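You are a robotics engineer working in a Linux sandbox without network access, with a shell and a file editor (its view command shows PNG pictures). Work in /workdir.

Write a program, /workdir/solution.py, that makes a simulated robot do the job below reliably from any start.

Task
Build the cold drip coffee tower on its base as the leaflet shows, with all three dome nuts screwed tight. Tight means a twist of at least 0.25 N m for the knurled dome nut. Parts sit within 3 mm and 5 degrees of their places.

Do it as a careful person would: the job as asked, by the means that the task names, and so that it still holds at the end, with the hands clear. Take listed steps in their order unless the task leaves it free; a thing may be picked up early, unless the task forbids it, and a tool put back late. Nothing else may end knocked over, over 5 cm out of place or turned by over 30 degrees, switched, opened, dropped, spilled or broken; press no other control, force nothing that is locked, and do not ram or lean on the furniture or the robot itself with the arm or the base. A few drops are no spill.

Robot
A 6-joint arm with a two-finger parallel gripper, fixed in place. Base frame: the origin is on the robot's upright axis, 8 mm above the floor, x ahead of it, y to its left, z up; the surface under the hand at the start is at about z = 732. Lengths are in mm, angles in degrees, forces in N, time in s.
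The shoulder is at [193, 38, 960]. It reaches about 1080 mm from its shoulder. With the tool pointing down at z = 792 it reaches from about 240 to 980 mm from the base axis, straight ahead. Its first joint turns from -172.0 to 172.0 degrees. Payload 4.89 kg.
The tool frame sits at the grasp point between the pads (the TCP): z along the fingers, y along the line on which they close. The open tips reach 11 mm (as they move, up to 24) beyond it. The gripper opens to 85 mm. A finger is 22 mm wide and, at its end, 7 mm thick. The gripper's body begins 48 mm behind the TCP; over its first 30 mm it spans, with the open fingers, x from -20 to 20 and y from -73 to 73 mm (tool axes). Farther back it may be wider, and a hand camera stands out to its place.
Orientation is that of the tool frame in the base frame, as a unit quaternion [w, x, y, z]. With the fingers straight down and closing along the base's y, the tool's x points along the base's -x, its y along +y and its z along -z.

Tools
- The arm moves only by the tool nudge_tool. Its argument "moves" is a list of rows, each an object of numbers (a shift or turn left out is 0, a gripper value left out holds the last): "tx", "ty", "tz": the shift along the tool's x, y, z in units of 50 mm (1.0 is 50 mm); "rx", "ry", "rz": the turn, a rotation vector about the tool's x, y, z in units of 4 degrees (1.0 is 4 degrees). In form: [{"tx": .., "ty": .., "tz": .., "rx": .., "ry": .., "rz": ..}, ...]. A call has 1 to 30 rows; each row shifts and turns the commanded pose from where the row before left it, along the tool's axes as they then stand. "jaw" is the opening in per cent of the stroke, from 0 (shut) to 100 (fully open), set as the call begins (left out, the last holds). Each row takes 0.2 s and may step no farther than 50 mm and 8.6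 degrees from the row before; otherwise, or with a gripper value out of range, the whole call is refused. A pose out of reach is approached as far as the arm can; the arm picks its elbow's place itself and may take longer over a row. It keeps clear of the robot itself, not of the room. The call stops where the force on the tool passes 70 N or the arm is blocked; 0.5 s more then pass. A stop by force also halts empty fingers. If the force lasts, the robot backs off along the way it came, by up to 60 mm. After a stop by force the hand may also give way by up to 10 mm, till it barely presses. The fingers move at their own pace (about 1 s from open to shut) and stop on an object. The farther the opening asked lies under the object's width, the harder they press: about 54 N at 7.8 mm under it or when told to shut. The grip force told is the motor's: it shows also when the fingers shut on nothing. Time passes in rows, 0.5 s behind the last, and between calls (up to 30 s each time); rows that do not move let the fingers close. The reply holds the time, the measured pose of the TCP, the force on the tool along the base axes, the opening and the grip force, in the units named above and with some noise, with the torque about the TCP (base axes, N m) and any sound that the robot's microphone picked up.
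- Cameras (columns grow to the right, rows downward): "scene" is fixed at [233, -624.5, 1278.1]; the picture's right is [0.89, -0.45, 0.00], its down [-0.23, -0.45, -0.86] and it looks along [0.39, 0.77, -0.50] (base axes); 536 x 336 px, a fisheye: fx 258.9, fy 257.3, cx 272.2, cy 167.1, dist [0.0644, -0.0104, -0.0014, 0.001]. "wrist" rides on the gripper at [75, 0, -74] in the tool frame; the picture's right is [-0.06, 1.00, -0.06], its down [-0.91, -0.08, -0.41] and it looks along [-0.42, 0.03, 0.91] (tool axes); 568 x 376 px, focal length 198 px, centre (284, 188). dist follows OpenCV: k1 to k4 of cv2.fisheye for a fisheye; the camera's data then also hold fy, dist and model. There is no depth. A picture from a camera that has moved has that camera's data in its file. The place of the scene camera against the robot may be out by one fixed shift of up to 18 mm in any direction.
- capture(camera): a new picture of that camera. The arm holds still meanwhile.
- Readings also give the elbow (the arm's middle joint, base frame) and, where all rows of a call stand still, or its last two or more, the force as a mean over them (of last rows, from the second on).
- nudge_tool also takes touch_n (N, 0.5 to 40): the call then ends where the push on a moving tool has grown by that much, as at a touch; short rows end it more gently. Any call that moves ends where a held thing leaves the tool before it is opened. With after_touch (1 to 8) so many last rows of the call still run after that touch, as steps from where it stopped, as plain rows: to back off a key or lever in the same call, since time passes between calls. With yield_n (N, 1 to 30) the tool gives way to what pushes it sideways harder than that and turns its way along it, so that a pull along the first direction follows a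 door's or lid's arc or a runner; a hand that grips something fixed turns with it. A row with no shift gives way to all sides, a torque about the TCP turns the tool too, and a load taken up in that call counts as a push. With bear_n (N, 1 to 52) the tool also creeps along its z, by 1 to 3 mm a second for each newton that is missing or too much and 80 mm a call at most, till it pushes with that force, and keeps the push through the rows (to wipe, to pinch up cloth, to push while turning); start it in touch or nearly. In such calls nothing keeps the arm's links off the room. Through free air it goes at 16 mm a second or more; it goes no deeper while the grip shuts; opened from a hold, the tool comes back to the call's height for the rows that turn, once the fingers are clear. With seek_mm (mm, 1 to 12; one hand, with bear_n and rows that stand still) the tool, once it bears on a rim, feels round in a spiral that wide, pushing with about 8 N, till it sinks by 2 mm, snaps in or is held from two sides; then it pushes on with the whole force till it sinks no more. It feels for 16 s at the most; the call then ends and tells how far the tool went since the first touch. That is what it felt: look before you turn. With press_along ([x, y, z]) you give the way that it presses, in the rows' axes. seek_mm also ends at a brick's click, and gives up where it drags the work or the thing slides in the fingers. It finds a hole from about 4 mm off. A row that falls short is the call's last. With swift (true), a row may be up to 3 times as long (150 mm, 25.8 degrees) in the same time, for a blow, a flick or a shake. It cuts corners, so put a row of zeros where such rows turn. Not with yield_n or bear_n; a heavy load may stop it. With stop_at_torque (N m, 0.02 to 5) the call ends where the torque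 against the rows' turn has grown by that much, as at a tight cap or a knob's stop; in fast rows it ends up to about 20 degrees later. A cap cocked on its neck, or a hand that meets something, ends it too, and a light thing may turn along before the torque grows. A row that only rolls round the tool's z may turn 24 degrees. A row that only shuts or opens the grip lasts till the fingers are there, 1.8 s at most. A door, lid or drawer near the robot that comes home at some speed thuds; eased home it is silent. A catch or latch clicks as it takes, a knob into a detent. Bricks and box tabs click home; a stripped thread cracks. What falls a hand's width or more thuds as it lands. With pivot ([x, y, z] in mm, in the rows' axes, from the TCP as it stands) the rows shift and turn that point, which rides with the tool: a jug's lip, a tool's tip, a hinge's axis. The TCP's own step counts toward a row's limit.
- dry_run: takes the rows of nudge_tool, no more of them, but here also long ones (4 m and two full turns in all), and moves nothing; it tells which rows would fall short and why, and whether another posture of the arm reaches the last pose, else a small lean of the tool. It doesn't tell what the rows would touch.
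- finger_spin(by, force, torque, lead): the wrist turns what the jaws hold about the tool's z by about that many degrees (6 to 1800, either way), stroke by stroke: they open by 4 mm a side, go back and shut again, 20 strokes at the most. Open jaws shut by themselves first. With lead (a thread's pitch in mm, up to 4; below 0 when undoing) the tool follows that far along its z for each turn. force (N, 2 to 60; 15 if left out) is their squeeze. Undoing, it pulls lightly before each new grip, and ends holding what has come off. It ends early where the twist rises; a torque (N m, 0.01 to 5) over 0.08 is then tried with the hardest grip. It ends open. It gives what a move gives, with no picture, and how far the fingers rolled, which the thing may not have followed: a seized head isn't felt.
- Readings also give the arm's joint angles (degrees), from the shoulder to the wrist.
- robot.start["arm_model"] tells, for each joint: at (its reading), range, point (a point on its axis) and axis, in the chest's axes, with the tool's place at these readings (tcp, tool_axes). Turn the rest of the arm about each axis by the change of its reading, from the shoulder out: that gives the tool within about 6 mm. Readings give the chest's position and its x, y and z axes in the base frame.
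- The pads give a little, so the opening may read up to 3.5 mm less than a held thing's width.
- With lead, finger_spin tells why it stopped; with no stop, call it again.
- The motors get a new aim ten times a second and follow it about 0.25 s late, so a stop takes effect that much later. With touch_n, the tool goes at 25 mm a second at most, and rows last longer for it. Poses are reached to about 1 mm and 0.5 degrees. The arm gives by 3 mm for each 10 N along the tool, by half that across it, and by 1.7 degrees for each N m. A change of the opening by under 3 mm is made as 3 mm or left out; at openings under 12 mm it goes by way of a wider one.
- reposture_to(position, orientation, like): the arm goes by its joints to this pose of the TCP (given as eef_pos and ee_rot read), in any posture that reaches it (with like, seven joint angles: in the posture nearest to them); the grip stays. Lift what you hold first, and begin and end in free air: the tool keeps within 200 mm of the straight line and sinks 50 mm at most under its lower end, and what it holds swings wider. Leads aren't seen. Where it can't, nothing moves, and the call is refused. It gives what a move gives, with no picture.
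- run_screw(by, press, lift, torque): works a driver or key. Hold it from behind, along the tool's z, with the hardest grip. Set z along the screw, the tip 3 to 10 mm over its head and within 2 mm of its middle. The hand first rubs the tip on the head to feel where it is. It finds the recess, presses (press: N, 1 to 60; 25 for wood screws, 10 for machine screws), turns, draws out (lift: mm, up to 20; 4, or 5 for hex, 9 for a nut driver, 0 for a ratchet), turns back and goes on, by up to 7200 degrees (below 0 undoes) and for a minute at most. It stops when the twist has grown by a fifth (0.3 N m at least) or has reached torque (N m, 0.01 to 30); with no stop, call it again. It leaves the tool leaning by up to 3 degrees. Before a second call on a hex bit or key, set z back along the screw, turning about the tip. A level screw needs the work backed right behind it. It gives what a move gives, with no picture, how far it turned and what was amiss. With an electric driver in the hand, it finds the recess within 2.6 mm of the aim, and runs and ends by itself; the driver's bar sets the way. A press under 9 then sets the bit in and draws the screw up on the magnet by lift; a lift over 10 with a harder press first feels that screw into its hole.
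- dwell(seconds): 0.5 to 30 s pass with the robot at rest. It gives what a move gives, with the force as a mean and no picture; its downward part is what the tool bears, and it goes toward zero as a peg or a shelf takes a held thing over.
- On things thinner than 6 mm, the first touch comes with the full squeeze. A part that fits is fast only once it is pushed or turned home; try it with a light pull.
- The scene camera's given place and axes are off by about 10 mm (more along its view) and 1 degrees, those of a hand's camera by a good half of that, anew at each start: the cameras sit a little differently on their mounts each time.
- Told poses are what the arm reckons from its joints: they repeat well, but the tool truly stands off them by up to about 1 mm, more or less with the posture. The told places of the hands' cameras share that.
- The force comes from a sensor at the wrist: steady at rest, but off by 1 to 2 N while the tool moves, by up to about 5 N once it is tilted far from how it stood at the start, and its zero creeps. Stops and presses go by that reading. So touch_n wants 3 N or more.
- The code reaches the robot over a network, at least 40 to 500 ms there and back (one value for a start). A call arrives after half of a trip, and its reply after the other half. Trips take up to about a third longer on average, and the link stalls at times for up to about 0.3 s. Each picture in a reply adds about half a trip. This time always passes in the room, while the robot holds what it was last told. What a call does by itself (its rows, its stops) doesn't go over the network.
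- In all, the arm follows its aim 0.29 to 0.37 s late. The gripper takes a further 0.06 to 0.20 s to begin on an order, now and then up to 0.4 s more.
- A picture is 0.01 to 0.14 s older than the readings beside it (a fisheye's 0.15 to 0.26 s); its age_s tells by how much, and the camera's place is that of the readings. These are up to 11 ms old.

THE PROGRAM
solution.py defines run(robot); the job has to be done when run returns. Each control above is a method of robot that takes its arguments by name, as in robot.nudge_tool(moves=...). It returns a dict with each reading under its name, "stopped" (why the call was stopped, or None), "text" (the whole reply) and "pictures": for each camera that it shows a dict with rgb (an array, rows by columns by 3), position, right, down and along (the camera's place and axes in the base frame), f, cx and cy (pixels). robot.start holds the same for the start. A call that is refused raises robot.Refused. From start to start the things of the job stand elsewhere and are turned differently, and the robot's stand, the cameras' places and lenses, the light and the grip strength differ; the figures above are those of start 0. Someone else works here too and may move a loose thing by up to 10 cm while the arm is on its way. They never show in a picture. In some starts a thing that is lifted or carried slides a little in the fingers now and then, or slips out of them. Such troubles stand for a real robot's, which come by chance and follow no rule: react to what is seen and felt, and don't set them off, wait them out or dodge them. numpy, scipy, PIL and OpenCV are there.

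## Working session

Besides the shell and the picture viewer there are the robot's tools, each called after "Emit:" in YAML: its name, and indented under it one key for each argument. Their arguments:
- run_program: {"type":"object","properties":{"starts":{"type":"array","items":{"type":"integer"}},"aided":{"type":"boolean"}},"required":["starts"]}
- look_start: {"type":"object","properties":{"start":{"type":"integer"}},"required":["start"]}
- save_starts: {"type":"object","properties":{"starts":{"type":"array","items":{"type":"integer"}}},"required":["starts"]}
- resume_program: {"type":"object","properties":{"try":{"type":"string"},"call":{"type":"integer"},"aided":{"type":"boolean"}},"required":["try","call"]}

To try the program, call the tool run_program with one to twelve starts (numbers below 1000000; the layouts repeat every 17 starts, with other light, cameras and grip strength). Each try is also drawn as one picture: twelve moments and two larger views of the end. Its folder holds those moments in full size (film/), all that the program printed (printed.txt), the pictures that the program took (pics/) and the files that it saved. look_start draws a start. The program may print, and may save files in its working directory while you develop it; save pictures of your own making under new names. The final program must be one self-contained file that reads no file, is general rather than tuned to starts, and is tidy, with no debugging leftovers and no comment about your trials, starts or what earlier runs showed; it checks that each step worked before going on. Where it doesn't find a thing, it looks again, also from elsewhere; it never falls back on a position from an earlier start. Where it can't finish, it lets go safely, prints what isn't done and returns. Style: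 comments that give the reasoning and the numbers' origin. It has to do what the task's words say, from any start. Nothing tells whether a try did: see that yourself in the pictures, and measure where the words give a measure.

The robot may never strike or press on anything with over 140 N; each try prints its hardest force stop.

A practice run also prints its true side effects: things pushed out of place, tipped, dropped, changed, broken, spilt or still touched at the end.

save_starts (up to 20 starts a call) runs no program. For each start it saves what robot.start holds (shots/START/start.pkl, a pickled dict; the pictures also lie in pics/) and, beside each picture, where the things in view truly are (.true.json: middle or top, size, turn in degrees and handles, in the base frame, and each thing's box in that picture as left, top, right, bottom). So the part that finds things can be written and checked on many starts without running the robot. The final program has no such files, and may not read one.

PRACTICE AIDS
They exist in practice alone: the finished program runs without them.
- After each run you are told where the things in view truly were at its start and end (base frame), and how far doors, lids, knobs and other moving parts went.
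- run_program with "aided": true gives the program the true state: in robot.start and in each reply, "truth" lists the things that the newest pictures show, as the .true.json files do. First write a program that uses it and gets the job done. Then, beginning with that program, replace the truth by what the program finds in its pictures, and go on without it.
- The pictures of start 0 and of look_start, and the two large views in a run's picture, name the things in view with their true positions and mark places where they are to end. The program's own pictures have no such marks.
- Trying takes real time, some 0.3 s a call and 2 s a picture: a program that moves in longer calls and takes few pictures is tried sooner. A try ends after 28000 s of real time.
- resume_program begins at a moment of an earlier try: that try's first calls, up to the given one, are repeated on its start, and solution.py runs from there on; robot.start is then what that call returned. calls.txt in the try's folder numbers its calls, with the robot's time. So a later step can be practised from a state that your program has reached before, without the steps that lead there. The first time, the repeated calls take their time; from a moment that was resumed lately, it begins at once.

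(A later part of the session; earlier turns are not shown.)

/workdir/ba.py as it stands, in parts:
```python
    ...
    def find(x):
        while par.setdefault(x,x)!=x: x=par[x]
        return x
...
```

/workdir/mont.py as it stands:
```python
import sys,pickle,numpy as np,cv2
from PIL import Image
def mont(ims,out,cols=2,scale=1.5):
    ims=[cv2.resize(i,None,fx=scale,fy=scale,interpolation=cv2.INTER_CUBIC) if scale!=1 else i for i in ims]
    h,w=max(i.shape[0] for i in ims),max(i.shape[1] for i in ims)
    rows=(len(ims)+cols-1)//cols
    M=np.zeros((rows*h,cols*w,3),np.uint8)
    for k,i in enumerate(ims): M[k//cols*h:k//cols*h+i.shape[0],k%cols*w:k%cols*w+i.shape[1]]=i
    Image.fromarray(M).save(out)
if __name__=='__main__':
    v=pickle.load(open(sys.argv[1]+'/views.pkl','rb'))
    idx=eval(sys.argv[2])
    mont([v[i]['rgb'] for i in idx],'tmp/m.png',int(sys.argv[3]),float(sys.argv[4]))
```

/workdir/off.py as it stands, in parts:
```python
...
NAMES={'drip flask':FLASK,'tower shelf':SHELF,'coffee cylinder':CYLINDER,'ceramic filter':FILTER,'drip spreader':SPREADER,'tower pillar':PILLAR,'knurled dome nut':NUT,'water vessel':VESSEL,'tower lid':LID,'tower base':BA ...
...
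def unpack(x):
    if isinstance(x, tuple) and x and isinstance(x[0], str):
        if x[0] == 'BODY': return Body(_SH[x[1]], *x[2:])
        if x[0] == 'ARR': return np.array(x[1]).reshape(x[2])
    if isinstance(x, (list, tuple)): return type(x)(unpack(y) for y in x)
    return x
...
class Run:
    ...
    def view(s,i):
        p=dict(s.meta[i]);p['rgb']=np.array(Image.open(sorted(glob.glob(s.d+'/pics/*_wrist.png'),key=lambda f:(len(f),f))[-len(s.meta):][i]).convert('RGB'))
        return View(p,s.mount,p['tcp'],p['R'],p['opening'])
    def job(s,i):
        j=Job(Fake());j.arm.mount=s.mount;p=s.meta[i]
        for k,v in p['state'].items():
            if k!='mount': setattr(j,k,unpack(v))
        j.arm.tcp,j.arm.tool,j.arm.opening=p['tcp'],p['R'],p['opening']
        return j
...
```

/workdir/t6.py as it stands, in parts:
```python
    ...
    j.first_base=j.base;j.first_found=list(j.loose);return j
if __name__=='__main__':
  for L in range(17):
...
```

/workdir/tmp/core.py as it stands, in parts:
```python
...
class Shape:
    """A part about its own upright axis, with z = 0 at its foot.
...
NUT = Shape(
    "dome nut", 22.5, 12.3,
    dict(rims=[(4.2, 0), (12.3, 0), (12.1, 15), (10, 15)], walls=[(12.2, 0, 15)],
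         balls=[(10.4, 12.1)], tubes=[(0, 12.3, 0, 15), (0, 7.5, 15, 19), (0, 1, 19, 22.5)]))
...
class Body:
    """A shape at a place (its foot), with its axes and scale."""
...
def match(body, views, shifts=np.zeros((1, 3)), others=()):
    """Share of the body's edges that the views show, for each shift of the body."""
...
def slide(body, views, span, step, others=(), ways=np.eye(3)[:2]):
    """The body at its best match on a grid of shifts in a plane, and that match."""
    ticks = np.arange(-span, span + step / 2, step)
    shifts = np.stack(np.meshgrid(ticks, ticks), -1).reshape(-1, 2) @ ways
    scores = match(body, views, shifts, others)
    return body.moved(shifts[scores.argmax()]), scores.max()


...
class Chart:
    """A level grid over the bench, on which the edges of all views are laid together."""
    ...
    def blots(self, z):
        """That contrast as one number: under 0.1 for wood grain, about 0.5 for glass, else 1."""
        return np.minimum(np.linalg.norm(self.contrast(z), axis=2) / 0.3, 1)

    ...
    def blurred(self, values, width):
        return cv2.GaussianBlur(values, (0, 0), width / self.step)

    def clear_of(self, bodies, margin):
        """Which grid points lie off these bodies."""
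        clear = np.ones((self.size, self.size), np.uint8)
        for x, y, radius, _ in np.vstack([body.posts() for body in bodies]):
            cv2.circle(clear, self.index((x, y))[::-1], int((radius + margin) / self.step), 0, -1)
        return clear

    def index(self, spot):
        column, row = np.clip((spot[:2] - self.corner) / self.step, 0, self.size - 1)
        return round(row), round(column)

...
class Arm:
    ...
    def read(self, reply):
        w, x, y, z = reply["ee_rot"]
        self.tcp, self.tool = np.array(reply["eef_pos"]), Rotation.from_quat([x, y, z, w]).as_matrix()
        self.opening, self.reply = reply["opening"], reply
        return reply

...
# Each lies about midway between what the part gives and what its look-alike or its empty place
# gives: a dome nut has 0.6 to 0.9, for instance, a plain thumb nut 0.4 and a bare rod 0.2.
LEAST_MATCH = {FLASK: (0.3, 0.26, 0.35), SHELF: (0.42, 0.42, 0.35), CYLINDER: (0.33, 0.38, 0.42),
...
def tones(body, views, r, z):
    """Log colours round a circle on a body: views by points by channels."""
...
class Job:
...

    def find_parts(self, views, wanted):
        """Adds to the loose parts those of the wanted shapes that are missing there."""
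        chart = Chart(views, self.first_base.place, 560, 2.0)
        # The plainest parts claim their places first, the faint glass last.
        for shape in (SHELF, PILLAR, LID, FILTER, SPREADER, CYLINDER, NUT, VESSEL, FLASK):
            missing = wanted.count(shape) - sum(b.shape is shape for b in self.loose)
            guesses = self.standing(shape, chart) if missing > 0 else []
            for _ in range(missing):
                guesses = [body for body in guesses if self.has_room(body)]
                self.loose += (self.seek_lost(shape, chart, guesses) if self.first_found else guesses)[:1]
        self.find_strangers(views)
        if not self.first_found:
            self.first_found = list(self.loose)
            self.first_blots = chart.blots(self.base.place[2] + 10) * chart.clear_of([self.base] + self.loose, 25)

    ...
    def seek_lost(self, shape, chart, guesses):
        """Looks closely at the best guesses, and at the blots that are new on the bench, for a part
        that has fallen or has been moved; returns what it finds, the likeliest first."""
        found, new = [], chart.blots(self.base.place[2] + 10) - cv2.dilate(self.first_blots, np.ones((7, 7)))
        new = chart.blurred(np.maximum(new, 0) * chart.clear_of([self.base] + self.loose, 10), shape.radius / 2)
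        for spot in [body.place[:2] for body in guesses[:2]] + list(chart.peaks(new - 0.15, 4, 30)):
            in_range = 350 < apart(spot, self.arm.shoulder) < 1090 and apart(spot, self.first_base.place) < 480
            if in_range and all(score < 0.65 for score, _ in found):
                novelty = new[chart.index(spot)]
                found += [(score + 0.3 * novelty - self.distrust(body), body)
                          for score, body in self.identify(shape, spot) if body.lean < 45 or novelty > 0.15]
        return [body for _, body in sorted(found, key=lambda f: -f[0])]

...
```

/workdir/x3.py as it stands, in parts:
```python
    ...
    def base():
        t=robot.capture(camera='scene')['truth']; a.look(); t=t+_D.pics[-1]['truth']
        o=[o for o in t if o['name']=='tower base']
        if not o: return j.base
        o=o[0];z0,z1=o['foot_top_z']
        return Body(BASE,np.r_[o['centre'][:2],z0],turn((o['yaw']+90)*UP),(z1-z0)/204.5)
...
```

```bash
cd /workdir && cat src/c_arm.py; ./lg.sh 042_start142 385 436 200 | grep -E 'moves=(15|16|2) |MARK|recheck'
```

```text
# --------------------------------------------------------------------------
# The arm
# --------------------------------------------------------------------------

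class Setback(Exception):
    """A step did not work out; the job looks again and tries anew."""


def hand(heading, tilt=0.0):
    """Tool axes with the camera looking towards heading and the fingers leaning that way."""
    return turn(heading * UP) @ turn([0, -tilt, 0]) @ np.diag([-1.0, 1, -1])


def heading_of(tool):
    return bearing_of(np.cross(tool[:, 1], UP) - tool[:, 0])


def gap(points, radii, posts):
    """Least distance from balls to upright posts (x, y, radius, top), told up to 40 mm."""
    reach = np.max(radii) + 40
    low, high = points.min(0) - reach, points.max(0) + reach
    posts = posts[(posts[:, :2] + posts[:, 2:3] > low[:2]).all(1)
                  & (posts[:, :2] - posts[:, 2:3] < high[:2]).all(1) & (posts[:, 3] > low[2])]
    least = 40.0
    for x, y, radius, top in posts:
        out = np.sqrt((points[:, 0] - x) ** 2 + (points[:, 1] - y) ** 2) - radius
        over = points[:, 2] - top
        distance = np.where((out > 0) & (over > 0), np.sqrt(out ** 2 + over ** 2),
                            np.maximum(out, over))
        least = min(least, (distance - radii).min())
    return least


class Arm:
    """Moves the tool between poses (TCP, axes) in the base frame and keeps its readings."""

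    STROKE = 85.1
    LINK_RADIUS = 50  # the forearm and the wrist's housings measure 40, but have corners

    def __init__(self, robot):
        self.robot, self.mount = robot, Mount()
        self.read(robot.start)
        self.aim, self.jaw_aim = self.pose, self.opening
        model = robot.start["arm_model"]
        points, axes = np.array(model["point"]), np.array(model["axis"])
        self.shoulder = points[0] + robot.start["chest position"]
        self.sideways = (points[6] - points[0]) @ axes[1]
        self.upper, self.fore = (np.linalg.norm(np.cross(points[b] - points[a], axes[1]))
                                 for a, b in ((1, 3), (3, 4)))
        self.wrist = abs((points[6] - points[5]) @ axes[5])
        self.hand = (model["tcp"] - points[5]) @ axes[6]
        self.roll_limit = model["range"][6][1]

    def read(self, reply):
        w, x, y, z = reply["ee_rot"]
        self.tcp, self.tool = np.array(reply["eef_pos"]), Rotation.from_quat([x, y, z, w]).as_matrix()
        self.opening, self.reply = reply["opening"], reply
        return reply

    @property
    def pose(self):
        return self.tcp, self.tool

    def gripping(self):
        """Whether something keeps the fingers apart. A grip that has gone slack tells nothing, as
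        the fingers may yet meet the thing or each other, so it is renewed first."""
        for _ in range(3):
            if self.opening > max(self.jaw_aim + 1, 3) and self.reply["gripper_force"] < 5:
                self.jaws(self.jaw_aim)
        return self.opening > 3 and self.reply["gripper_force"] >= 5

    def bearing(self, place):
        return bearing_of(place - self.shoulder)

    def joints(self, tcp, tool):
        """The bearing of the arm's plane, and the wrist's three corners from the hand back."""
        last = tcp - self.hand * tool[:, 2]
        plane = self.bearing(last) - np.degrees(
            np.arcsin(min(1, self.sideways / apart(last, self.shoulder))))
        left = level(plane + 90)
        middle = last - self.wrist * unit(np.cross(tool[:, 2], left))
        return plane, last, middle, middle - self.sideways * left

    def spare(self, tcp, tool):
        """How much farther the elbow could stretch at a pose."""
        return self.upper + self.fore - np.linalg.norm(self.joints(tcp, tool)[3] - self.shoulder)

    def roll(self, tcp, tool):
        """The hand's heading against the arm's plane."""
        return wrap(heading_of(tool) - self.joints(tcp, tool)[0])

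    def wrist_allows(self, tcp, tool):
        """Whether the last joint stays in its range, and the camera and the gripper's body (balls
        of 32 and 46 mm) stay off the forearm."""
        _, last, middle, _ = self.joints(tcp, tool)
        forearm = (self.links(tcp, tool)[:20, None] - tcp) @ tool
        room = np.linalg.norm(forearm - [[88, 0, -106], [0, 0, -110]], axis=2) - [32, 46]
        return abs(bearing_of((middle - last) @ tool)) < self.roll_limit - 10 and room.min() > 44

    def drawn_in(self, tcp, tool, spare=6):
        """The pose, taken towards the robot as far as is needed to reach it."""
        inward = -level(self.bearing(tcp))
        for _ in range(20):
            short = spare - self.spare(tcp, tool)
            if short <= 0:
                break
            tcp = tcp + inward * (short + 0.1)
        return tcp, tool

    def links(self, tcp, tool):
        """Points along the wrist and the forearm, which ends 67 mm past the wrist's first axis."""
        plane, last, middle, first = self.joints(tcp, tool)
        span = min(np.linalg.norm(first - self.shoulder), self.upper + self.fore)
        out, left = unit(first - self.shoulder), level(plane + 90)
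        along = (span ** 2 + self.upper ** 2 - self.fore ** 2) / (2 * span)
        elbow = (self.shoulder + along * out
                 + np.sqrt(max(self.upper ** 2 - along ** 2, 0)) * np.cross(out, left))
        pieces = [(elbow, first + 30 * unit(first - elbow), 20), (first - 20 * left, middle, 9),
                  (middle, last, 6), (last - 20 * tool[:, 2], last + 50 * tool[:, 2], 5)]
        return np.vstack([np.linspace(a, b, n) for a, b, n in pieces])

    def between(self, start, end, shares):
        """Poses on the direct way, which bends round the robot. The hand turns the way round
        that its last joint allows."""
        (p0, r0), (p1, r1) = start, end
        h0, sweep = heading_of(r0), wrap(self.bearing(p1) - self.bearing(p0)) * UP
        p0, p1 = p0 - self.shoulder, turn(-sweep) @ (p1 - self.shoulder)
        swing = (self.roll(*end) - self.roll(*start)
                 + wrap(self.joints(*end)[0] - self.joints(*start)[0]))
        lean0, lean1 = turn(-h0 * UP) @ r0, turn(-(h0 + swing) * UP) @ r1
        change = turn_vector(lean0.T @ lean1)
        return [(self.shoulder + turn(s * sweep) @ (p0 + s * (p1 - p0)),
                 turn((h0 + s * swing) * UP) @ lean0 @ turn(s * change)) for s in shares]

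    def line(self, start, end, step=36.0):
        """One pose for each row of a direct move, with short rows to start and to stop."""
        poses = self.between(start, end, np.linspace(0, 1, 5))
        angle = sum(np.linalg.norm(turn_vector(a[1].T @ b[1])) for a, b in zip(poses, poses[1:]))
        need = max(np.linalg.norm(end[0] - start[0]) / step, angle / 7.5)
        paces = [0.35] + [1] * int(np.ceil(max(need - 0.7, 0))) + [0.35]
        return self.between(start, end, np.cumsum(paces) / sum(paces))

    def follow(self, poses, opening=None, loaded=False, **options):
        """Sets the jaws, runs through poses, a row each, and rests; returns why it stopped, if so."""
        poses = [self.aim] * (1 if opening is None else 2) + list(poses)
        poses.append(poses[-1])
        if opening is not None:
            self.jaw_aim = opening
            options["jaw"] = float(np.clip(100 * opening / self.STROKE, 0, 100))
        for first in range(0, len(poses) - 1, 30):
            batch, rows = poses[first:first + 31], []
            for (tcp, tool), (next_tcp, next_tool) in zip(batch, batch[1:]):
                step = np.r_[(next_tcp - tcp) @ tool / 50, turn_vector(tool.T @ next_tool) / 4]
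                rows.append(dict(zip(("tx", "ty", "tz", "rx", "ry", "rz"), step.round(6).tolist())))
            reply = self.read(self.robot.nudge_tool(moves=rows, **options))
            if reply["stopped"] or not loaded and np.linalg.norm(self.tcp - batch[-1][0]) > 15:
                self.aim = self.pose
                return reply["stopped"] or "the arm fell short"
        # Rows count from the commanded pose, which is not told. The joints stick by half a
        # millimetre either way, so it is taken to lie between what was asked and what is read,
        # unless a load bends the arm.
        self.aim = self.between(poses[-1], self.pose, [0 if loaded else 0.5])[0]
        return None

    def go(self, pose, step=30.0, **options):
        return self.follow(self.line(self.aim, pose, step), **options)

    def settle(self, tcp, tool):
        """Repeats a move till it ends within the 1 mm and 0.5 degrees by which moves scatter."""
        for _ in range(4):
            if (np.linalg.norm(tcp - self.tcp) < 0.7
                    and np.linalg.norm(turn_vector(tool.T @ self.tool)) < 0.4):
                break
            self.go((tcp, tool))

    def feel(self, pose, step, force=5.0):
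        """Goes straight to a pose in rows of that length; tells what stopped it, if anything."""
        count = 1 + int(np.linalg.norm(pose[0] - self.tcp) / step)
        return self.follow(self.between(self.aim, pose, np.arange(1, count + 1) / count), touch_n=force)

    def jaws(self, opening):
        self.follow([], opening)

    @property
    def side(self):
        """The hand's heading, counted from the bearing at which it stands."""
        return wrap(heading_of(self.aim[1]) - self.bearing(self.tcp))

    def twirl(self, tcp, side, pace, **options):
        """Rolls the upright hand to that side, by pace a row, while it goes to tcp."""
        count = int(np.ceil(abs(side - self.side) / pace)) or 1
        places = np.linspace(self.aim[0], tcp, count + 1)[1:]
        headings = self.bearing(self.tcp) + np.linspace(self.side, side, count + 1)[1:]
        return self.follow(zip(places, map(hand, headings)), swift=pace > 8, **options)

    def look(self):
        picture = self.robot.capture(camera="wrist")["pictures"]["wrist"]
        return View(picture, self.mount, self.tcp, self.tool, self.opening)
[c385 p143 t846] recheck_base => True base@[885.1 -68.34 744. ] lean0.0 yaw56.74 err[ 0.1 0.7 -0. ] tilt0 m0.61
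[c389 p143 t854] moves=2 jaw=39.25 -> [920.1 -13.1 969.1] F [0.1 0.0 0.8] T [-0.03 0.05 0.0] o 33.5 0.0 
[c394 p145 t863] recheck_base => True base@[884.8 -68.34 743.92] lean0.0 yaw57.30 err[-0.2 0.7 -0.1] tilt0 m0.50
[c394 p145 t863] MARK screw_down 394 built 9
[c395 p145 t869] moves=2 jaw=39.38 -> [922.0 -13.4 1012.9] F [0.6 -0.1 -0.3] T [-0.01 0.13 -0.01] o 33.5 0.0 
[c398 p145 t878] moves=2 jaw=23.89 -> [920.4 -12.3 971.6] F [0.8 -0.2 0.2] T [-0.01 0.16 -0.02] o 24.8 19.2 
[c399 p145 t884] moves=15 swift=1.0 sat=0.12 -> [919.7 -12.8 970.5] F [-2.1 -1.5 0.5] T [-0.01 0.18 0.01] o 24.8 19.2 
[c400 p145 t889] moves=16 swift=1.0 jaw=39.38 -> [920.9 -12.4 970.1] F [0.9 0.0 0.2] T [0.0 0.18 0.0] o 34.0 0.1 
[c401 p145 t891] moves=2 jaw=21.49 -> [920.9 -12.4 970.2] F [0.9 0.1 0.2] T [-0.01 0.16 -0.01] o 24.4 26.4 
[c402 p145 t896] moves=15 swift=1.0 sat=0.12 -> [920.9 -12.3 969.4] F [1.2 0.1 3.1] T [-0.01 0.15 0.02] o 24.4 26.6 
[c403 p145 t900] moves=16 swift=1.0 jaw=39.38 -> [920.8 -12.4 968.9] F [0.6 0.0 0.1] T [-0.01 0.14 -0.02] o 33.5 0.2 
[c404 p145 t902] moves=2 jaw=20.19 -> [920.9 -12.3 969.0] F [0.8 0.1 -0.1] T [-0.01 0.16 -0.02] o 25.2 33.0 
[c405 p145 t907] moves=15 swift=1.0 sat=0.12 -> [920.8 -12.6 967.8] F [0.7 0.0 0.3] T [-0.01 0.14 0.01] o 25.2 32.9 
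[c406 p145 t912] moves=16 swift=1.0 jaw=39.38 -> [920.9 -12.6 967.5] F [0.6 0.4 0.0] T [-0.09 0.14 -0.03] o 34.0 0.0 
[c407 p145 t914] moves=2 jaw=20.02 -> [920.9 -12.7 967.6] F [0.5 0.4 0.0] T [-0.09 0.13 -0.01] o 24.8 33.1 
[c408 p145 t920] moves=15 swift=1.0 sat=0.12 -> [921.2 -12.3 966.6] F [-0.4 0.4 -2.0] T [-0.09 0.11 0.01] o 24.8 32.8 
[c409 p145 t925] moves=16 swift=1.0 jaw=39.38 -> [921.1 -12.8 967.2] F [0.7 0.3 0.4] T [-0.07 0.14 0.0] o 33.5 0.1 
[c410 p145 t928] moves=2 jaw=19.87 -> [921.1 -12.8 967.3] F [0.5 0.2 0.2] T [-0.05 0.13 -0.02] o 24.4 33.0 
[c411 p145 t931] moves=15 swift=1.0 sat=0.12 -> [921.0 -12.6 966.4] F [1.0 0.3 0.3] T [-0.06 0.15 0.02] o 24.4 33.2 
[c412 p145 t936] moves=16 swift=1.0 jaw=39.38 -> [921.0 -12.8 965.9] F [0.5 0.4 0.0] T [-0.07 0.14 0.01] o 33.2 0.1 
[c413 p145 t938] moves=2 jaw=19.7 -> [921.1 -12.8 966.0] F [0.7 0.5 0.1] T [-0.09 0.16 0.0] o 25.2 33.2 
[c414 p145 t942] moves=15 swift=1.0 sat=0.12 -> [921.1 -12.5 964.9] F [1.0 0.5 0.1] T [-0.1 0.15 0.01] o 25.2 33.2 
[c415 p145 t947] moves=16 swift=1.0 jaw=39.38 -> [921.0 -12.5 964.4] F [0.6 -0.2 0.1] T [-0.01 0.12 -0.02] o 34.0 0.0 
[c416 p145 t949] moves=2 jaw=19.56 -> [921.1 -12.5 964.5] F [0.5 0.1 0.1] T [-0.05 0.11 -0.03] o 24.8 33.4 
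[c417 p145 t955] moves=15 swift=1.0 sat=0.12 -> [921.1 -12.5 963.4] F [-0.3 0.2 0.1] T [-0.07 0.15 -0.01] o 24.8 32.6 
[c418 p145 t960] moves=16 swift=1.0 jaw=39.38 -> [920.5 -12.9 964.5] F [0.5 0.3 0.1] T [-0.06 0.13 0.01] o 34.0 0.0 
[c419 p145 t962] moves=2 jaw=14.71 -> [920.8 -12.6 964.7] F [1.8 1.8 0.6] T [-0.06 0.1 0.01] o 24.0 33.6 
[c420 p145 t963] moves=2 -> [920.8 -12.6 964.7] F [1.0 1.3 7.3] T [-0.02 0.18 0.0] o 24.0 33.4 
[c421 p145 t966] MARK tighten 421 built 9
[c423 p145 t970] moves=2 jaw=14.71 -> [920.9 -12.6 963.5] F [1.1 0.1 0.7] T [-0.01 0.21 0.01] o 24.0 33.5 
[c424 p145 t971] moves=2 -> [920.9 -12.7 963.5] F [-0.6 0.2 3.4] T [-0.17 0.06 0.02] o 24.0 34.1 
[c425 p145 t972] moves=2 -> [920.9 -12.7 963.5] F [0.2 0.4 7.7] T [-0.09 0.24 0.2] o 24.0 34.2 
[c426 p145 t974] moves=2 -> [920.8 -12.7 963.5] F [1.1 0.3 7.3] T [-0.13 0.31 0.27] o 24.0 34.0 
[c427 p145 t975] moves=2 -> [920.8 -12.6 963.5] F [1.0 0.3 6.9] T [-0.11 0.18 0.38] o 24.0 33.6 
[c428 p145 t976] moves=2 -> [920.8 -12.7 963.4] F [-1.0 -0.3 7.1] T [-0.09 0.08 0.43] o 24.0 33.7 
[c429 p145 t978] moves=2 -> [920.8 -12.8 963.4] F [-1.6 0.2 3.1] T [-0.19 -0.04 0.33] o 24.0 34.0 
[c431 p145 t981] moves=2 jaw=49.59 -> [920.6 -12.9 964.0] F [0.5 0.4 -0.1] T [-0.08 0.13 0.01] o 42.0 0.1 
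[c436 p147 t993] recheck_base => True base@[885.64 -67.67 743.95] lean0.0 yaw57.52 err[ 0.6 1.3 -0.1] tilt0 m0.65
[c436 p147 t993] MARK add_part 436 built 10
```

```bash
cd /workdir && cat > t62.py <<'EOF'
import re,glob,sys
import numpy as np
np.set_printoptions(suppress=True,linewidth=200,precision=1)
rows=[]
for f in sorted(glob.glob('runs/03[3-9]_*/log.txt')+glob.glob('runs/04*/log.txt')):
    L=open(f).read().split('\n');prev=None;S=[];gmax=0
    for l in L:
        m=re.search(r'nudge_tool (.*?) -> \[(.*?)\] F \[(.*?)\] T \[(.*?)\] o (\S+) (\S+)',l)
        if not m: continue
        a=m[1];p,F,T=[np.array(eval(m[i])) for i in (2,3,4)];o,g=float(m[5]),float(m[6])
        if 'jaw=0.0' in a and o>5: gmax=g
        if 'stop_at_torque' in a and re.search(r'moves=1[3-6] ',a) and 'stopped in row' not in l and prev is not None:
            j=re.search(r'jaw=(\S+)',prev[0])
            S.append((g,o-0.85*float(j[1]) if j else -1,np.hypot(*(F-prev[2])[:2]),np.hypot(*(p-prev[1])[:2]),(p-prev[1])[2],np.hypot(*p[:2])))
        prev=(a,p,F,T)
    if S:
        S=np.array(S);rows.append((gmax,f[5:-8],S))
for gmax,n,S in sorted(rows,key=lambda r:r[0]):
    print('%-16s gmax %3.0f n %2d g %3.0f sq %4.1f  dF mean %4.1f max %4.1f  dp mean %3.1f max %3.1f dz max %4.1f r %3.0f'%(n,gmax,len(S),S[:,0].mean(),S[:,1].mean(),S[:,2].mean(),S[:,2].max(),S[:,3].mean(),S[:,3].max(),S[:,4].max(),S[:,5].max()))
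EOF
python3 t62.py
```

```text
042_start147     gmax  31 n 20 g  30 sq 10.6  dF mean  1.6 max  2.8  dp mean 0.3 max 1.4 dz max -0.9 r 927
033_start64      gmax  32 n 18 g  30 sq 11.2  dF mean  1.6 max  3.4  dp mean 0.4 max 0.8 dz max -0.8 r 833
034_start74      gmax  33 n 20 g  31 sq 10.6  dF mean  0.8 max  1.9  dp mean 0.4 max 0.8 dz max -0.7 r 919
042_start142     gmax  34 n 12 g  32 sq  8.9  dF mean  2.7 max  7.9  dp mean 1.3 max 4.1 dz max  2.1 r 925
033_start70      gmax  35 n 18 g  33 sq  9.4  dF mean  2.1 max  3.7  dp mean 0.5 max 0.8 dz max -0.7 r 919
033_start69      gmax  36 n 24 g  33 sq 10.1  dF mean  0.9 max  3.5  dp mean 0.3 max 1.0 dz max -0.8 r 875
040_start124     gmax  37 n 17 g  32 sq  9.5  dF mean  1.4 max  4.5  dp mean 0.3 max 1.3 dz max -0.7 r 880
039_start92      gmax  38 n 16 g  33 sq  9.7  dF mean  1.0 max  2.3  dp mean 0.3 max 0.7 dz max -0.8 r 875
034_start77      gmax  39 n 21 g  33 sq  8.8  dF mean  1.4 max  3.3  dp mean 0.5 max 1.0 dz max -0.9 r 851
034_start73      gmax  40 n 18 g  33 sq  8.6  dF mean  1.5 max  3.3  dp mean 0.4 max 0.9 dz max -0.9 r 920
040_start136     gmax  41 n 18 g  35 sq  6.2  dF mean  1.4 max  3.2  dp mean 0.3 max 0.8 dz max -0.6 r 925
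040_start94      gmax  43 n 21 g  33 sq  7.9  dF mean  1.4 max  4.1  dp mean 0.3 max 0.7 dz max -0.9 r 850
039_start85      gmax  43 n 17 g  36 sq  5.7  dF mean  1.3 max  3.4  dp mean 0.3 max 0.8 dz max -0.8 r 927
033_start63      gmax  44 n 18 g  36 sq  7.1  dF mean  1.9 max  5.3  dp mean 0.4 max 0.8 dz max -0.5 r 935
040_start141     gmax  45 n 18 g  35 sq  6.4  dF mean  1.4 max  3.9  dp mean 0.3 max 0.9 dz max -0.8 r 880
034_start79      gmax  50 n 21 g  34 sq  6.7  dF mean  1.5 max  3.7  dp mean 0.3 max 0.9 dz max -0.8 r 922
040_start135     gmax  50 n 24 g  35 sq  6.1  dF mean  1.3 max  4.5  dp mean 0.5 max 1.7 dz max -0.7 r 923
039_start90      gmax  50 n 18 g  33 sq  7.0  dF mean  2.4 max  4.6  dp mean 0.4 max 0.8 dz max -0.8 r 880
033_start68      gmax  53 n 18 g  33 sq  5.7  dF mean  1.5 max  5.2  dp mean 0.3 max 0.6 dz max -0.8 r 926
034_start78      gmax  54 n 21 g  34 sq  6.1  dF mean  0.9 max  3.9  dp mean 0.3 max 0.6 dz max -0.8 r 905
033_start65      gmax  54 n 18 g  33 sq  6.5  dF mean  0.9 max  2.9  dp mean 0.4 max 1.0 dz max -0.8 r 925
033_start58      gmax  56 n 15 g  32 sq  4.5  dF mean  0.9 max  3.0  dp mean 0.3 max 0.8 dz max -0.8 r 876
034_start82      gmax  56 n 18 g  34 sq  4.8  dF mean  2.3 max  6.2  dp mean 0.5 max 1.2 dz max -0.7 r 924
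042_start145     gmax  56 n 21 g  33 sq  5.0  dF mean  1.5 max  3.9  dp mean 0.3 max 0.9 dz max -0.7 r 852
039_start87      gmax  56 n 18 g  33 sq  6.0  dF mean  0.6 max  1.2  dp mean 0.3 max 1.0 dz max -0.9 r 920
042_start146     gmax  57 n 21 g  33 sq  4.3  dF mean  1.5 max  3.5  dp mean 0.4 max 1.0 dz max -0.8 r 906
033_start67      gmax  58 n 24 g  33 sq  6.1  dF mean  2.2 max  3.8  dp mean 0.5 max 1.2 dz max -0.7 r 931
040_start134     gmax  59 n 21 g  33 sq  6.1  dF mean  1.7 max  4.6  dp mean 0.3 max 0.7 dz max -0.8 r 924
034_start83      gmax  60 n 21 g  34 sq  5.1  dF mean  2.2 max  4.6  dp mean 0.4 max 1.1 dz max -0.8 r 921
039_start93      gmax  60 n 21 g  33 sq  5.0  dF mean  0.6 max  1.2  dp mean 0.3 max 0.7 dz max -0.9 r 886
042_start152     gmax  62 n 24 g  33 sq  5.8  dF mean  2.2 max  4.2  dp mean 0.4 max 0.9 dz max -0.7 r 929
040_start128     gmax  63 n 21 g  33 sq  5.9  dF mean  2.5 max  3.2  dp mean 0.8 max 1.3 dz max -0.9 r 850
039_start89      gmax  68 n 21 g  34 sq  4.1  dF mean  1.7 max  4.4  dp mean 0.4 max 1.0 dz max -0.7 r 925
034_start81      gmax  73 n 18 g  33 sq  5.2  dF mean  1.0 max  3.6  dp mean 0.4 max 0.7 dz max -0.8 r 832
033_start72      gmax  74 n 21 g  33 sq  4.9  dF mean  1.1 max  4.4  dp mean 0.3 max 0.8 dz max -0.8 r 928
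039_start100     gmax  74 n 21 g  35 sq  3.5  dF mean  1.2 max  4.0  dp mean 0.3 max 0.9 dz max -0.8 r 919
033_start66      gmax  75 n 21 g  34 sq  3.8  dF mean  1.2 max  3.8  dp mean 0.4 max 0.9 dz max -0.7 r 920
034_start80      gmax  75 n 18 g  33 sq  5.0  dF mean  1.4 max  3.2  dp mean 0.4 max 0.8 dz max -0.6 r 935
040_start99      gmax  77 n 18 g  34 sq  3.5  dF mean  2.4 max  4.1  dp mean 0.5 max 0.8 dz max -0.7 r 926
039_start91      gmax  77 n 21 g  33 sq  4.5  dF mean  1.8 max  4.1  dp mean 0.6 max 1.8 dz max -0.8 r 923
040_start133     gmax  82 n 18 g  35 sq  3.3  dF mean  0.7 max  3.6  dp mean 0.3 max 0.6 dz max -0.7 r 925
039_start88      gmax  83 n 21 g  35 sq  3.4  dF mean  1.5 max  4.0  dp mean 0.3 max 0.8 dz max -0.8 r 910
042_start140     gmax  84 n 20 g  34 sq  3.5  dF mean  1.3 max  3.7  dp mean 0.4 max 1.3 dz max -0.8 r 927
034_start76      gmax  87 n 21 g  34 sq  3.7  dF mean  1.6 max  4.4  dp mean 0.4 max 0.9 dz max -0.7 r 886
042_start151     gmax  87 n 14 g  34 sq  4.1  dF mean  2.1 max  5.9  dp mean 0.5 max 0.9 dz max -0.9 r 916
042_start169     gmax  88 n 23 g  35 sq  3.8  dF mean  0.8 max  2.9  dp mean 0.3 max 0.7 dz max -0.7 r 925
042_start153     gmax  89 n 18 g  34 sq  4.5  dF mean  1.1 max  4.3  dp mean 0.2 max 0.3 dz max -0.8 r 926
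034_start75      gmax  90 n 16 g  35 sq  3.4  dF mean  1.6 max  3.0  dp mean 0.4 max 0.8 dz max -0.7 r 876
042_start148     gmax  90 n 18 g  33 sq  3.7  dF mean  1.4 max  4.6  dp mean 0.4 max 1.4 dz max -0.7 r 935
039_start84      gmax  90 n 24 g  34 sq  4.3  dF mean  1.5 max  2.9  dp mean 0.4 max 0.7 dz max -0.9 r 927
039_start86      gmax  91 n 24 g  34 sq  4.4  dF mean  0.8 max  1.6  dp mean 0.3 max 1.1 dz max -0.6 r 876
042_start143     gmax  92 n 18 g  33 sq  4.0  dF mean  1.4 max  3.3  dp mean 0.3 max 0.6 dz max -0.6 r 876
040_start101     gmax  95 n 24 g  34 sq  3.9  dF mean  1.1 max  3.7  dp mean 0.2 max 0.4 dz max -0.9 r 928
033_start71      gmax  96 n 19 g  33 sq  3.9  dF mean  2.0 max  4.9  dp mean 0.4 max 1.0 dz max -0.7 r 910
```

```bash
cd /workdir && cat mk.py; cat x7.py; sed -n '478,484p' runs/042_start142/calls.txt | cut -c1-300; ls runs/042_start142/film
```

```text
#!/usr/bin/env python3
"""mk.py [final] | [resume RUN CALL] [extra FILE]"""
import sys,glob,pickle,base64
a=sys.argv[1:]
s=''.join(open(f).read() for f in sorted(glob.glob('/workdir/src/[a-y]_*.py')))
if 'final' not in a:
    d=open('/workdir/src/z_dev.py').read().replace('#TRACES',open('/workdir/traces.py').read())
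    if 'resume' in a:
        i=a.index('resume');m=pickle.load(open(glob.glob('/workdir/runs/'+a[i+1]+'*')[0]+'/marks.pkl','rb'))
        d=d.replace('_RESUME = None','_RESUME = %r'%base64.b64encode(pickle.dumps(m[int(a[i+2])])).decode())
    if 'extra' in a: d=d.replace('#EXTRA',open(a[a.index('extra')+1]).read())
    s+=d
compile(s,'solution.py','exec')
open('/workdir/solution.py','w').write(s);print(len(s.splitlines()),'lines')
def _run(robot):
    job = Job(robot)
    job.add_part()
478 1101.8 s nudge_tool
479 1103.7 s nudge_tool
480 1109.2 s nudge_tool
481 1114.4 s nudge_tool
482 1116.1 s nudge_tool
483 1118.6 s nudge_tool
484 1125.0 s nudge_tool
00_0s.png
01_45s.png
02_132s.png
03_194s.png
04_276s.png
05_386s.png
06_600s.png
07_824s.png
08_1021s.png
09_1207s.png
10_1493s.png
11_1709s.png
```

```bash
cd /workdir && cat > solution.py <<'EOF'
import numpy as np
def run(robot):
    def show(tag, r):
        c = robot.capture(camera="wrist")
        t = [(o['name'][-4:], o.get('centre'), o.get('foot_top_z'), o.get('yaw'), o.get('tilt')) for o in c.get('truth') or [] if o['name'] in ('tower base',) or 'dome' in o['name'] and o['centre'][1] < -80]
        print(tag, r['eef_pos'], r['force'], r['wrist_torque'], r['opening'], r['gripper_force'], r['joint angles'], t)
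    show('start', robot.start)
    for k in range(5):
        show(k, robot.nudge_tool(moves=[dict(rz=21.4/4, tz=0.075/50)]*3 + [dict()], swift=True))
    show('d', robot.dwell(seconds=1))
EOF
```

```text
(no output)
```

Emit:
resume_program:
  try: "042_start142"
  call: 479
  aided: true

```text
start 142: the program ran to its end; ended at 1117 s after 13 calls; force stops 0; side effects: tower nut2 is still touched; picture: runs/043_start142/film.png
truly, at the start (base frame, mm): drip flask middle [711.0, -183.0, 777.0], turned -153.0 degrees; tower shelf middle [1065.0, 126.0, 750.0], turned -158.0 degrees; tower shelf middle [893.0, 177.0, 750.0], turned -123.0 degrees; coffee cylinder middle [795.0, 97.0, 772.0], turned 19.0 degrees; ceramic filter middle [763.0, -244.0, 781.0], turned 63.0 degrees; drip spreader middle [874.0, -196.0, 753.0], turned 63.0 degrees; tower pillar middle [858.0, 288.0, 774.0], turned -98.0 degrees; tower pillar middle [680.0, -65.0, 774.0], turned 84.0 degrees; tower pillar middle [762.0, 149.0, 774.0], turned -39.0 degrees; water vessel middle [939.0, -374.0, 782.0], turned -21.0 degrees; tower lid middle [613.0, -128.0, 758.0], turned -4.0 degrees; knurled dome nut middle [693.0, 15.0, 755.0], turned -53.0 degrees; knurled dome nut middle [751.0, -119.0, 755.0], turned 10.0 degrees; knurled dome nut middle [847.0, 51.0, 755.0], turned 46.0 degrees; filter lid middle [570.0, -242.0, 757.0], turned -94.0 degrees; tower base middle [907.0, -63.0, 846.0], turned -171.0 degrees
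truly, at the end (base frame, mm): drip flask middle [893.0, -78.0, 793.0], turned -73.0 degrees; tower shelf middle [897.0, -87.0, 931.0], turned -151.0 degrees; tower shelf middle [899.0, -89.0, 859.0], turned -151.0 degrees; coffee cylinder middle [892.0, -74.0, 858.0], turned 23.0 degrees; ceramic filter middle [891.0, -74.0, 870.0], turned 104.0 degrees; drip spreader middle [891.0, -73.0, 889.0], turned 46.0 degrees; tower pillar middle [922.0, -132.0, 896.0], turned -109.0 degrees; tower pillar middle [924.0, -17.0, 893.0], turned 114.0 degrees; tower pillar middle [823.0, -74.0, 893.0], turned -25.0 degrees; water vessel middle [939.0, -374.0, 782.0], turned -21.0 degrees; tower lid middle [613.0, -128.0, 758.0], turned -4.0 degrees; knurled dome nut middle [698.0, 23.0, 756.0], turned -177.0 degrees; knurled dome nut middle [923.0, -16.0, 947.0], turned 21.0 degrees; knurled dome nut middle [922.0, -130.0, 952.0], turned 94.0 degrees; tower base middle [891.0, -76.0, 848.0], turned -150.0 degrees; drip tower leaflet middle [1167.0, -153.0, 877.0], turned -121.0 degrees
start [915.5, -126.6, 966.7] [-0.6, -0.7, 0.6] [-0.06, 0.15, -0.02] 25.2 34.1 [-17.3, 59.0, 0.0, 26.6, 85.4, 90.2, -148.7] [(' nut', [919.0, -131.0, 950.0], [939.0, 962.0], 57.0, 0), ('base', [888.0, -73.0, 846.0], [744.0, 949.0], -152.0, 0)]
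0 [917.3, -127.7, 967.6] [7.4, -2.3, 1.1] [-0.25, 0.09, 0.04] 25.2 33.8 [-17.3, 58.9, 0.0, 26.7, 86.0, 90.3, -84.5] [(' nut', [915.0, -134.0, 951.0], [940.0, 963.0], -7.0, 1), ('base', [887.0, -75.0, 847.0], [744.0, 950.0], -154.0, 1)]
1 [918.0, -129.4, 969.6] [8.2, -6.1, 4.2] [-0.69, -0.08, 0.03] 25.2 34.0 [-17.2, 58.1, 0.0, 28.2, 87.7, 90.9, -19.9] [(' nut', [912.0, -130.0, 953.0], [942.0, 965.0], -72.0, 2), ('base', [886.0, -73.0, 848.0], [743.0, 953.0], -155.0, 2)]
2 [915.3, -131.8, 971.3] [-1.0, -10.4, 7.1] [-0.17, 0.02, 0.05] 25.2 34.0 [-17.5, 58.2, 0.0, 27.6, 86.6, 90.4, 43.8] [(' nut', [913.0, -127.0, 955.0], [943.0, 967.0], -136.0, 3), ('base', [886.0, -72.0, 849.0], [742.0, 955.0], -154.0, 3)]
3 [916.3, -131.7, 970.3] [-0.5, -10.4, 6.2] [-0.55, -0.3, -0.03] 25.2 34.5 [-17.5, 58.1, 0.0, 28.1, 87.3, 90.6, 108.3] [(' nut', [920.0, -127.0, 954.0], [942.0, 967.0], 159.0, 3), ('base', [890.0, -74.0, 848.0], [742.0, 955.0], -150.0, 3)]
4 [916.1, -129.1, 968.4] [2.9, -5.7, 3.5] [-0.11, 0.01, -0.03] 25.2 33.6 [-17.4, 58.5, 0.0, 27.5, 86.5, 90.1, 172.4] [(' nut', [922.0, -130.0, 953.0], [941.0, 964.0], 94.0, 2), ('base', [891.0, -76.0, 848.0], [743.0, 953.0], -150.0, 2)]
d [916.2, -129.2, 968.2] [3.3, -5.4, 3.5] [-0.16, 0.05, -0.02] 25.2 33.7 [-17.4, 58.5, 0.0, 27.4, 86.4, 90.1, 172.5] [(' nut', [922.0, -130.0, 952.0], [941.0, 964.0], 94.0, 2), ('base', [891.0, -76.0, 848.0], [743.0, 953.0], -150.0, 2)]
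```

```bash
cd /workdir && cat > t63.py <<'EOF'
from off import *
import re
T=Shape("thumb nut",15,12.3,dict(rims=[(12.2,5),(12.2,15),(3.8,15)],walls=[(12.2,5,15)],tubes=[(0,12.2,5,15)]))
out=[]
seen={}
for f in sorted(glob.glob('runs/03[3-9]_*/log.txt')+glob.glob('runs/04[02]*/log.txt')):
    name=f.split('/')[1]
    try: r=Run(name)
    except Exception as e: continue
    for m in r.meta[:30]:
        for o in m['truth'] or []:
            if o['name'] not in NAMES and 'centre' in o: seen.setdefault(int(name.split('start')[1])%17,{})[o['name'],round(o['centre'][0],-1),round(o['centre'][1],-1)]=1
    L=open(f).read().split('\n')
    for a,b in zip(L,L[1:]):
        m=re.match(r'\[c\d+ p(\d+) t\d+\]\s+seen\? dome nut@\[(.*?)\] lean0',a)
        if m and ('locate' in b or 'identify' in b):
            i=int(m[1]);p=np.array(m[2].split(),float)
            if r.meta[i]['call']-r.meta[i-1]['call']>=3 and 'locate' in b and np.linalg.norm(r.meta[i]['tcp']-p)<35: continue
            vs=[r.view(i-1),r.view(i)];k=unpack(r.meta[i]['state']['base']).scale
            B=Body(NUT,p,np.eye(3),k)
            s=match(B,vs)[0]
            if s<0.35: continue
            t=slide(Body(T,p,np.eye(3),k),vs,1,0.5)[1]
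            tn=tones(B,vs,8,15)
            out.append((s-t,s,t,name,i,tn.mean(2).std(1) if len(tn) else None,a[a.find('err'):][:30]))
for o in sorted(out,key=lambda o:o[0])[:25]: print('%.2f %.2f %.2f'%o[:3],*o[3:])
print(len(out))
for k in sorted(seen): print(k,sorted({n for n,_,_ in seen[k]}))
EOF
python3 t63.py
```

```text
-0.28 0.58 0.86 042_start151 188 [0.05] err[ 122.9  492.5 -204.7] tilt
-0.26 0.55 0.81 042_start151 182 None err[-119.1  325.5    6.3] tilt
-0.15 0.36 0.51 042_start142 134 [0.07 0.08] err[ 99.8 351.2   0.2] tilt0 m
-0.04 0.42 0.46 039_start88 125 [0.38 0.25] err[ 0.8 -1.4  0.4] tilt0 m0.6
0.00 0.87 0.86 040_start134 171 [0.08] err[-0.7 -0.3 -1.1] tilt0 m0.8
0.02 0.68 0.67 039_start87 152 [0.2  0.16] err[ 0.9 -0.7  0.7] tilt0 m0.6
0.02 0.48 0.46 042_start151 180 [0.34] err[8.9 0.8 6.4] tilt90 m0.48
0.02 0.68 0.66 033_start66 134 [0.19] err[-0.5 -1.4  0.2] tilt0 m0.6
0.02 0.69 0.67 042_start143 129 [0.19 0.18] err[ 0.1 -0.7 -0.1] tilt0 m0.6
0.03 0.62 0.59 042_start151 156 [0.21] err[0.2 0.5 0.6] tilt0 m0.62
0.04 0.62 0.59 039_start87 141 [0.15 0.12] err[ 0.5 -1.1  0.5] tilt0 m0.6
0.05 0.62 0.57 042_start148 154 [0.24 0.23] err[ 0.3 -0.4  1. ] tilt0 m0.6
0.05 0.88 0.83 034_start83 160 [0.24] err[-0.6  0.1  0.2] tilt0 m0.8
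0.05 0.72 0.66 033_start71 124 [0.24 0.21] err[ 0.6 -0.8  1. ] tilt0 m0.7
0.06 0.62 0.56 042_start147 155 [0.35 0.14] err[ 0.3 -0.9 -2.2] tilt0 m0.6
0.06 0.74 0.68 034_start80 125 [0.21 0.24] err[0.4 0.1 0.4] tilt0 m0.74
0.06 0.64 0.58 034_start75 126 [0.2  0.19] err[ 0.1 -0.3  0.2] tilt0 m0.6
0.06 0.76 0.70 034_start80 114 [0.23 0.18] err[ 0.8 -0.5  0.7] tilt0 m0.7
0.06 0.61 0.55 039_start91 117 [0.12 0.14] err[ 0.7 -0.5  1. ] tilt0 m0.6
0.06 0.78 0.72 042_start140 130 [0.23 0.22] err[ 0.3 -1.1  0.3] tilt0 m0.7
0.06 0.53 0.47 033_start58 175 [0.22 0.2 ] err[-0.  -0.4 -0.9] tilt0 m0.5
0.06 0.61 0.55 042_start146 126 [0.17 0.16] err[ 1.2 -0.3  1.4] tilt0 m0.6
0.07 0.67 0.60 033_start70 118 [0.17 0.12] err[ 0.1 -1.4  0.7] tilt0 m0.6
0.07 0.69 0.62 042_start140 117 [0.25 0.17] err[ 1.3 -1.8  0.4] tilt0 m0.6
0.07 0.73 0.66 040_start101 260 [0.3  0.21] err[ 0.2 -0.4 -1.3] tilt0 m0.7
180
0 ['black grading screen', 'coaster', 'drip filter leaflet', 'drip tower leaflet', 'filter cup', 'filter lid', 'filter plate', 'filter press', 'tasting glass', 'thumb nut']
1 ['black grading screen', 'drip tower leaflet', 'filter cup', 'filter lid', 'filter plate', 'filter press', 'tasting glass', 'thumb nut']
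2 ['drip tower leaflet', 'filter cup', 'filter lid', 'filter plate', 'filter press', 'green grading screen', 'tasting glass', 'thumb nut']
3 ['black grading screen', 'drip filter leaflet', 'drip tower leaflet', 'filter cup', 'filter lid', 'filter plate', 'green grading screen', 'tasting glass', 'thumb nut']
4 ['drip tower leaflet', 'filter cup', 'filter lid', 'filter plate', 'filter press', 'tasting glass', 'thumb nut']
5 ['black grading screen', 'coaster', 'drip filter leaflet', 'drip tower leaflet', 'filter cup', 'filter lid', 'filter plate', 'filter press', 'tasting glass', 'thumb nut']
6 ['coaster', 'drip tower leaflet', 'filter cup', 'filter lid', 'filter plate', 'filter press', 'green grading screen', 'tasting glass', 'thumb nut']
7 ['black grading screen', 'coaster', 'drip filter leaflet', 'drip tower leaflet', 'filter cup', 'filter lid', 'filter plate', 'filter press', 'green grading screen', 'tasting glass', 'thumb nut']
8 ['black grading screen', 'drip tower leaflet', 'filter cup', 'filter lid', 'green grading screen', 'tasting glass', 'thumb nut']
9 ['black grading screen', 'drip filter leaflet', 'drip tower leaflet', 'filter cup', 'filter lid', 'filter plate', 'filter press', 'green grading screen', 'tasting glass', 'thumb nut']
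10 ['black grading screen', 'drip filter leaflet', 'drip tower leaflet', 'filter cup', 'filter lid', 'filter plate', 'tasting glass', 'thumb nut']
11 ['black grading screen', 'coaster', 'drip tower leaflet', 'filter cup', 'filter lid', 'filter plate', 'filter press', 'tasting glass', 'thumb nut']
12 ['black grading screen', 'coaster', 'drip tower leaflet', 'filter cup', 'filter lid', 'filter plate', 'filter press', 'green grading screen', 'tasting glass', 'thumb nut']
13 ['black grading screen', 'drip filter leaflet', 'drip tower leaflet', 'filter cup', 'tasting glass', 'thumb nut']
14 ['black grading screen', 'coaster', 'drip tower leaflet', 'filter cup', 'filter lid', 'filter plate', 'filter press', 'tasting glass', 'thumb nut']
15 ['coaster', 'drip tower leaflet', 'filter cup', 'filter lid', 'filter plate', 'filter press', 'tasting glass', 'thumb nut']
16 ['black grading screen', 'drip tower leaflet', 'filter cup', 'filter lid', 'filter plate', 'filter press', 'grader pan', 'tasting glass', 'thumb nut']
```

```bash
cd /workdir && cat > t64.py <<'EOF'
from off import *
import re
from multiprocessing import Pool
def one(f):
    name=f.split('/')[1];L=open(f).read().split('\n');out=[]
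    if not any('seek_lost' in l for l in L): return out
    r=Run(name);first=None;cur=None
    for l in L:
        m=re.match(r'\[c\d+ p(\d+) t\d+\]\s+(\S+)',l)
        if not m: continue
        i=int(m[1])
        if m[2]=='survey':
            if first is None:
                j=r.job(i+1);ch=Chart([r.view(k) for k in range(i+1)],j.first_base.place,560,2.0)
                first=ch.blots(j.base.place[2]+10)*ch.clear_of([j.first_base]+j.first_found,25)
            else: cur=Chart([r.view(k) for k in range(i-16,i+1)],j.first_base.place,560,2.0);bl=cur.blots(j.base.place[2]+10)-cv2.dilate(first,np.ones((7,7)))
        if m[2]=='find_parts': cur=None
        if m[2]=='seen?' and cur is not None:
            q=re.search(r'seen\? (.*?)@\[(.*?)\] (.*)',l);sh=_SH_[q[1]];p=np.array(q[2].split(),float)
            if p[2]>800 or float(l[-4:])<0.28: continue
            jj=r.job(i)
            new=cur.blurred(np.maximum(bl,0)*cur.clear_of([jj.base]+jj.loose,10),sh.radius/2)
            out.append('%s p%d %s nov %.2f vac %s %s'%(name,i,q[1],new[cur.index(p)],jj.vacated and jj.vacated.shape.name,q[3]))
    return out
import off;_SH_=off._SH
if __name__=='__main__':
    with Pool(3) as P:
        for o in P.imap(one,sorted(glob.glob('runs/03[3-9]_*/log.txt')+glob.glob('runs/04[02]*/log.txt'))):
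            for l in o: print(l)
EOF
timeout 560 python3 t64.py 2>&1 | tail -70
```

```text
033_start58 p116 shelf nov 0.59 vac shelf lean0.0 yaw42.48 err[-0.3  0.1 -1.8] tilt0 m0.71
033_start58 p162 dome nut nov 0.99 vac dome nut lean0.0 err[-0.5  0.1 -0.3] tilt0 m0.70
033_start63 p55 shelf nov 0.56 vac shelf lean0.0 yaw98.30 err[ 0.  -0.4  0.1] tilt0 m0.74
033_start63 p174 dome nut nov 0.78 vac None lean0.0 err[-0.7 -0.4  0.5] tilt0 m0.76
033_start67 p180 water vessel nov 0.79 vac None lean0.0 err[-0.4 -0.1 -0.2] tilt0 m0.63
033_start69 p153 water vessel nov 0.42 vac None lean0.0 err[ 0.4 -0.7 -0.2] tilt0 m0.62
033_start71 p144 dome nut nov 0.80 vac None lean0.0 err[ 0.5 -0.9  1.2] tilt0 m0.61
033_start71 p190 lid nov 0.84 vac lid lean0.0 err[-0.1 -0.3  0.7] tilt0 m0.78
034_start77 p50 shelf nov 0.52 vac None lean0.0 yaw74.21 err[ 0.1  0.6 -0.7] tilt0 m0.73
034_start77 p159 dome nut nov 1.00 vac dome nut lean0.0 err[0.3 0.6 0. ] tilt0 m0.75
034_start81 p77 drip spreader nov 0.76 vac None lean0.0 err[-0.2 -0.3 -0.7] tilt0 m0.84
034_start82 p136 dome nut nov 1.00 vac dome nut lean0.0 err[0.  0.1 0.4] tilt0 m0.64
034_start83 p50 shelf nov 0.56 vac None lean0.0 yaw96.93 err[-0.   0.1 -0.5] tilt0 m0.66
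034_start83 p224 water vessel nov 0.91 vac water vessel lean90.0 err[-6.5 40.4 41.9] tilt90 m0.31
034_start83 p271 lid nov 0.97 vac lid lean0.0 err[ 0.   0.1 -0.6] tilt0 m0.75
039_start84 p126 dome nut nov 0.82 vac None lean0.0 err[ 0.  -1.3  0.8] tilt0 m0.75
039_start85 p50 shelf nov 0.52 vac None lean0.0 yaw106.27 err[ 0.4  0.5 -0.1] tilt0 m0.77
039_start87 p50 shelf nov 0.45 vac None lean0.0 yaw100.01 err[ 0.7 -0.4  0.2] tilt0 m0.73
039_start90 p50 shelf nov 0.56 vac None lean0.0 yaw15.28 err[ 0.3 -0.2 -0.2] tilt0 m0.69
039_start92 p60 coffee cylinder nov 0.45 vac None lean0.0 err[ 0.1 -0.2 -0.4] tilt0 m0.72
040_start101 p50 shelf nov 0.51 vac None lean0.0 yaw96.83 err[ 1.3 -0.6 -0.9] tilt0 m0.72
040_start119 p116 shelf nov 0.58 vac None lean0.0 yaw9.64 err[-0.9 -0.6 -0.6] tilt0 m0.83
040_start119 p137 shelf nov 0.57 vac None lean0.0 yaw9.65 err[-0.8 -0.4 -0.8] tilt0 m0.83
040_start119 p158 shelf nov 0.58 vac None lean0.0 yaw9.63 err[-0.8 -0.5 -0.7] tilt0 m0.83
040_start119 p179 shelf nov 0.57 vac None lean0.0 yaw9.68 err[-0.8 -0.6 -0.8] tilt0 m0.82
040_start119 p200 shelf nov 0.57 vac None lean0.0 yaw9.72 err[-1.1 -0.7 -0.7] tilt0 m0.83
040_start128 p101 pillar nov 0.57 vac pillar lean0.0 err[ 0.1  0.7 -0.8] tilt0 m0.91
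040_start134 p90 pillar nov 0.01 vac pillar lean90.0 err[-30.3  12.2  10.4] tilt90 m0.74
042_start142 p134 dome nut nov 0.00 vac dome nut lean0.0 err[ 99.8 351.2   0.2] tilt0 m0.36
042_start142 p136 dome nut nov 0.97 vac dome nut lean90.0 err[10.2  1.1 11.7] tilt90 m0.50
042_start147 p46 flask nov 0.61 vac flask lean0.0 err[-0.3  1.1 -1.8] tilt0 m0.44
042_start147 p48 flask nov 0.61 vac flask lean0.0 err[-0.5  0.9 -1.9] tilt0 m0.44
042_start148 p117 shelf nov 0.56 vac shelf lean0.0 yaw88.54 err[ 0.9 -0.   0.7] tilt0 m0.79
042_start151 p76 drip spreader nov 0.80 vac None lean0.0 err[-0.3  0.5  0.3] tilt0 m0.74
042_start151 p180 dome nut nov 0.04 vac dome nut lean0.0 err[8.9 0.8 6.4] tilt90 m0.48
042_start151 p182 dome nut nov 0.00 vac dome nut lean0.0 err[-119.1  325.5    6.3] tilt90 m0.55
```

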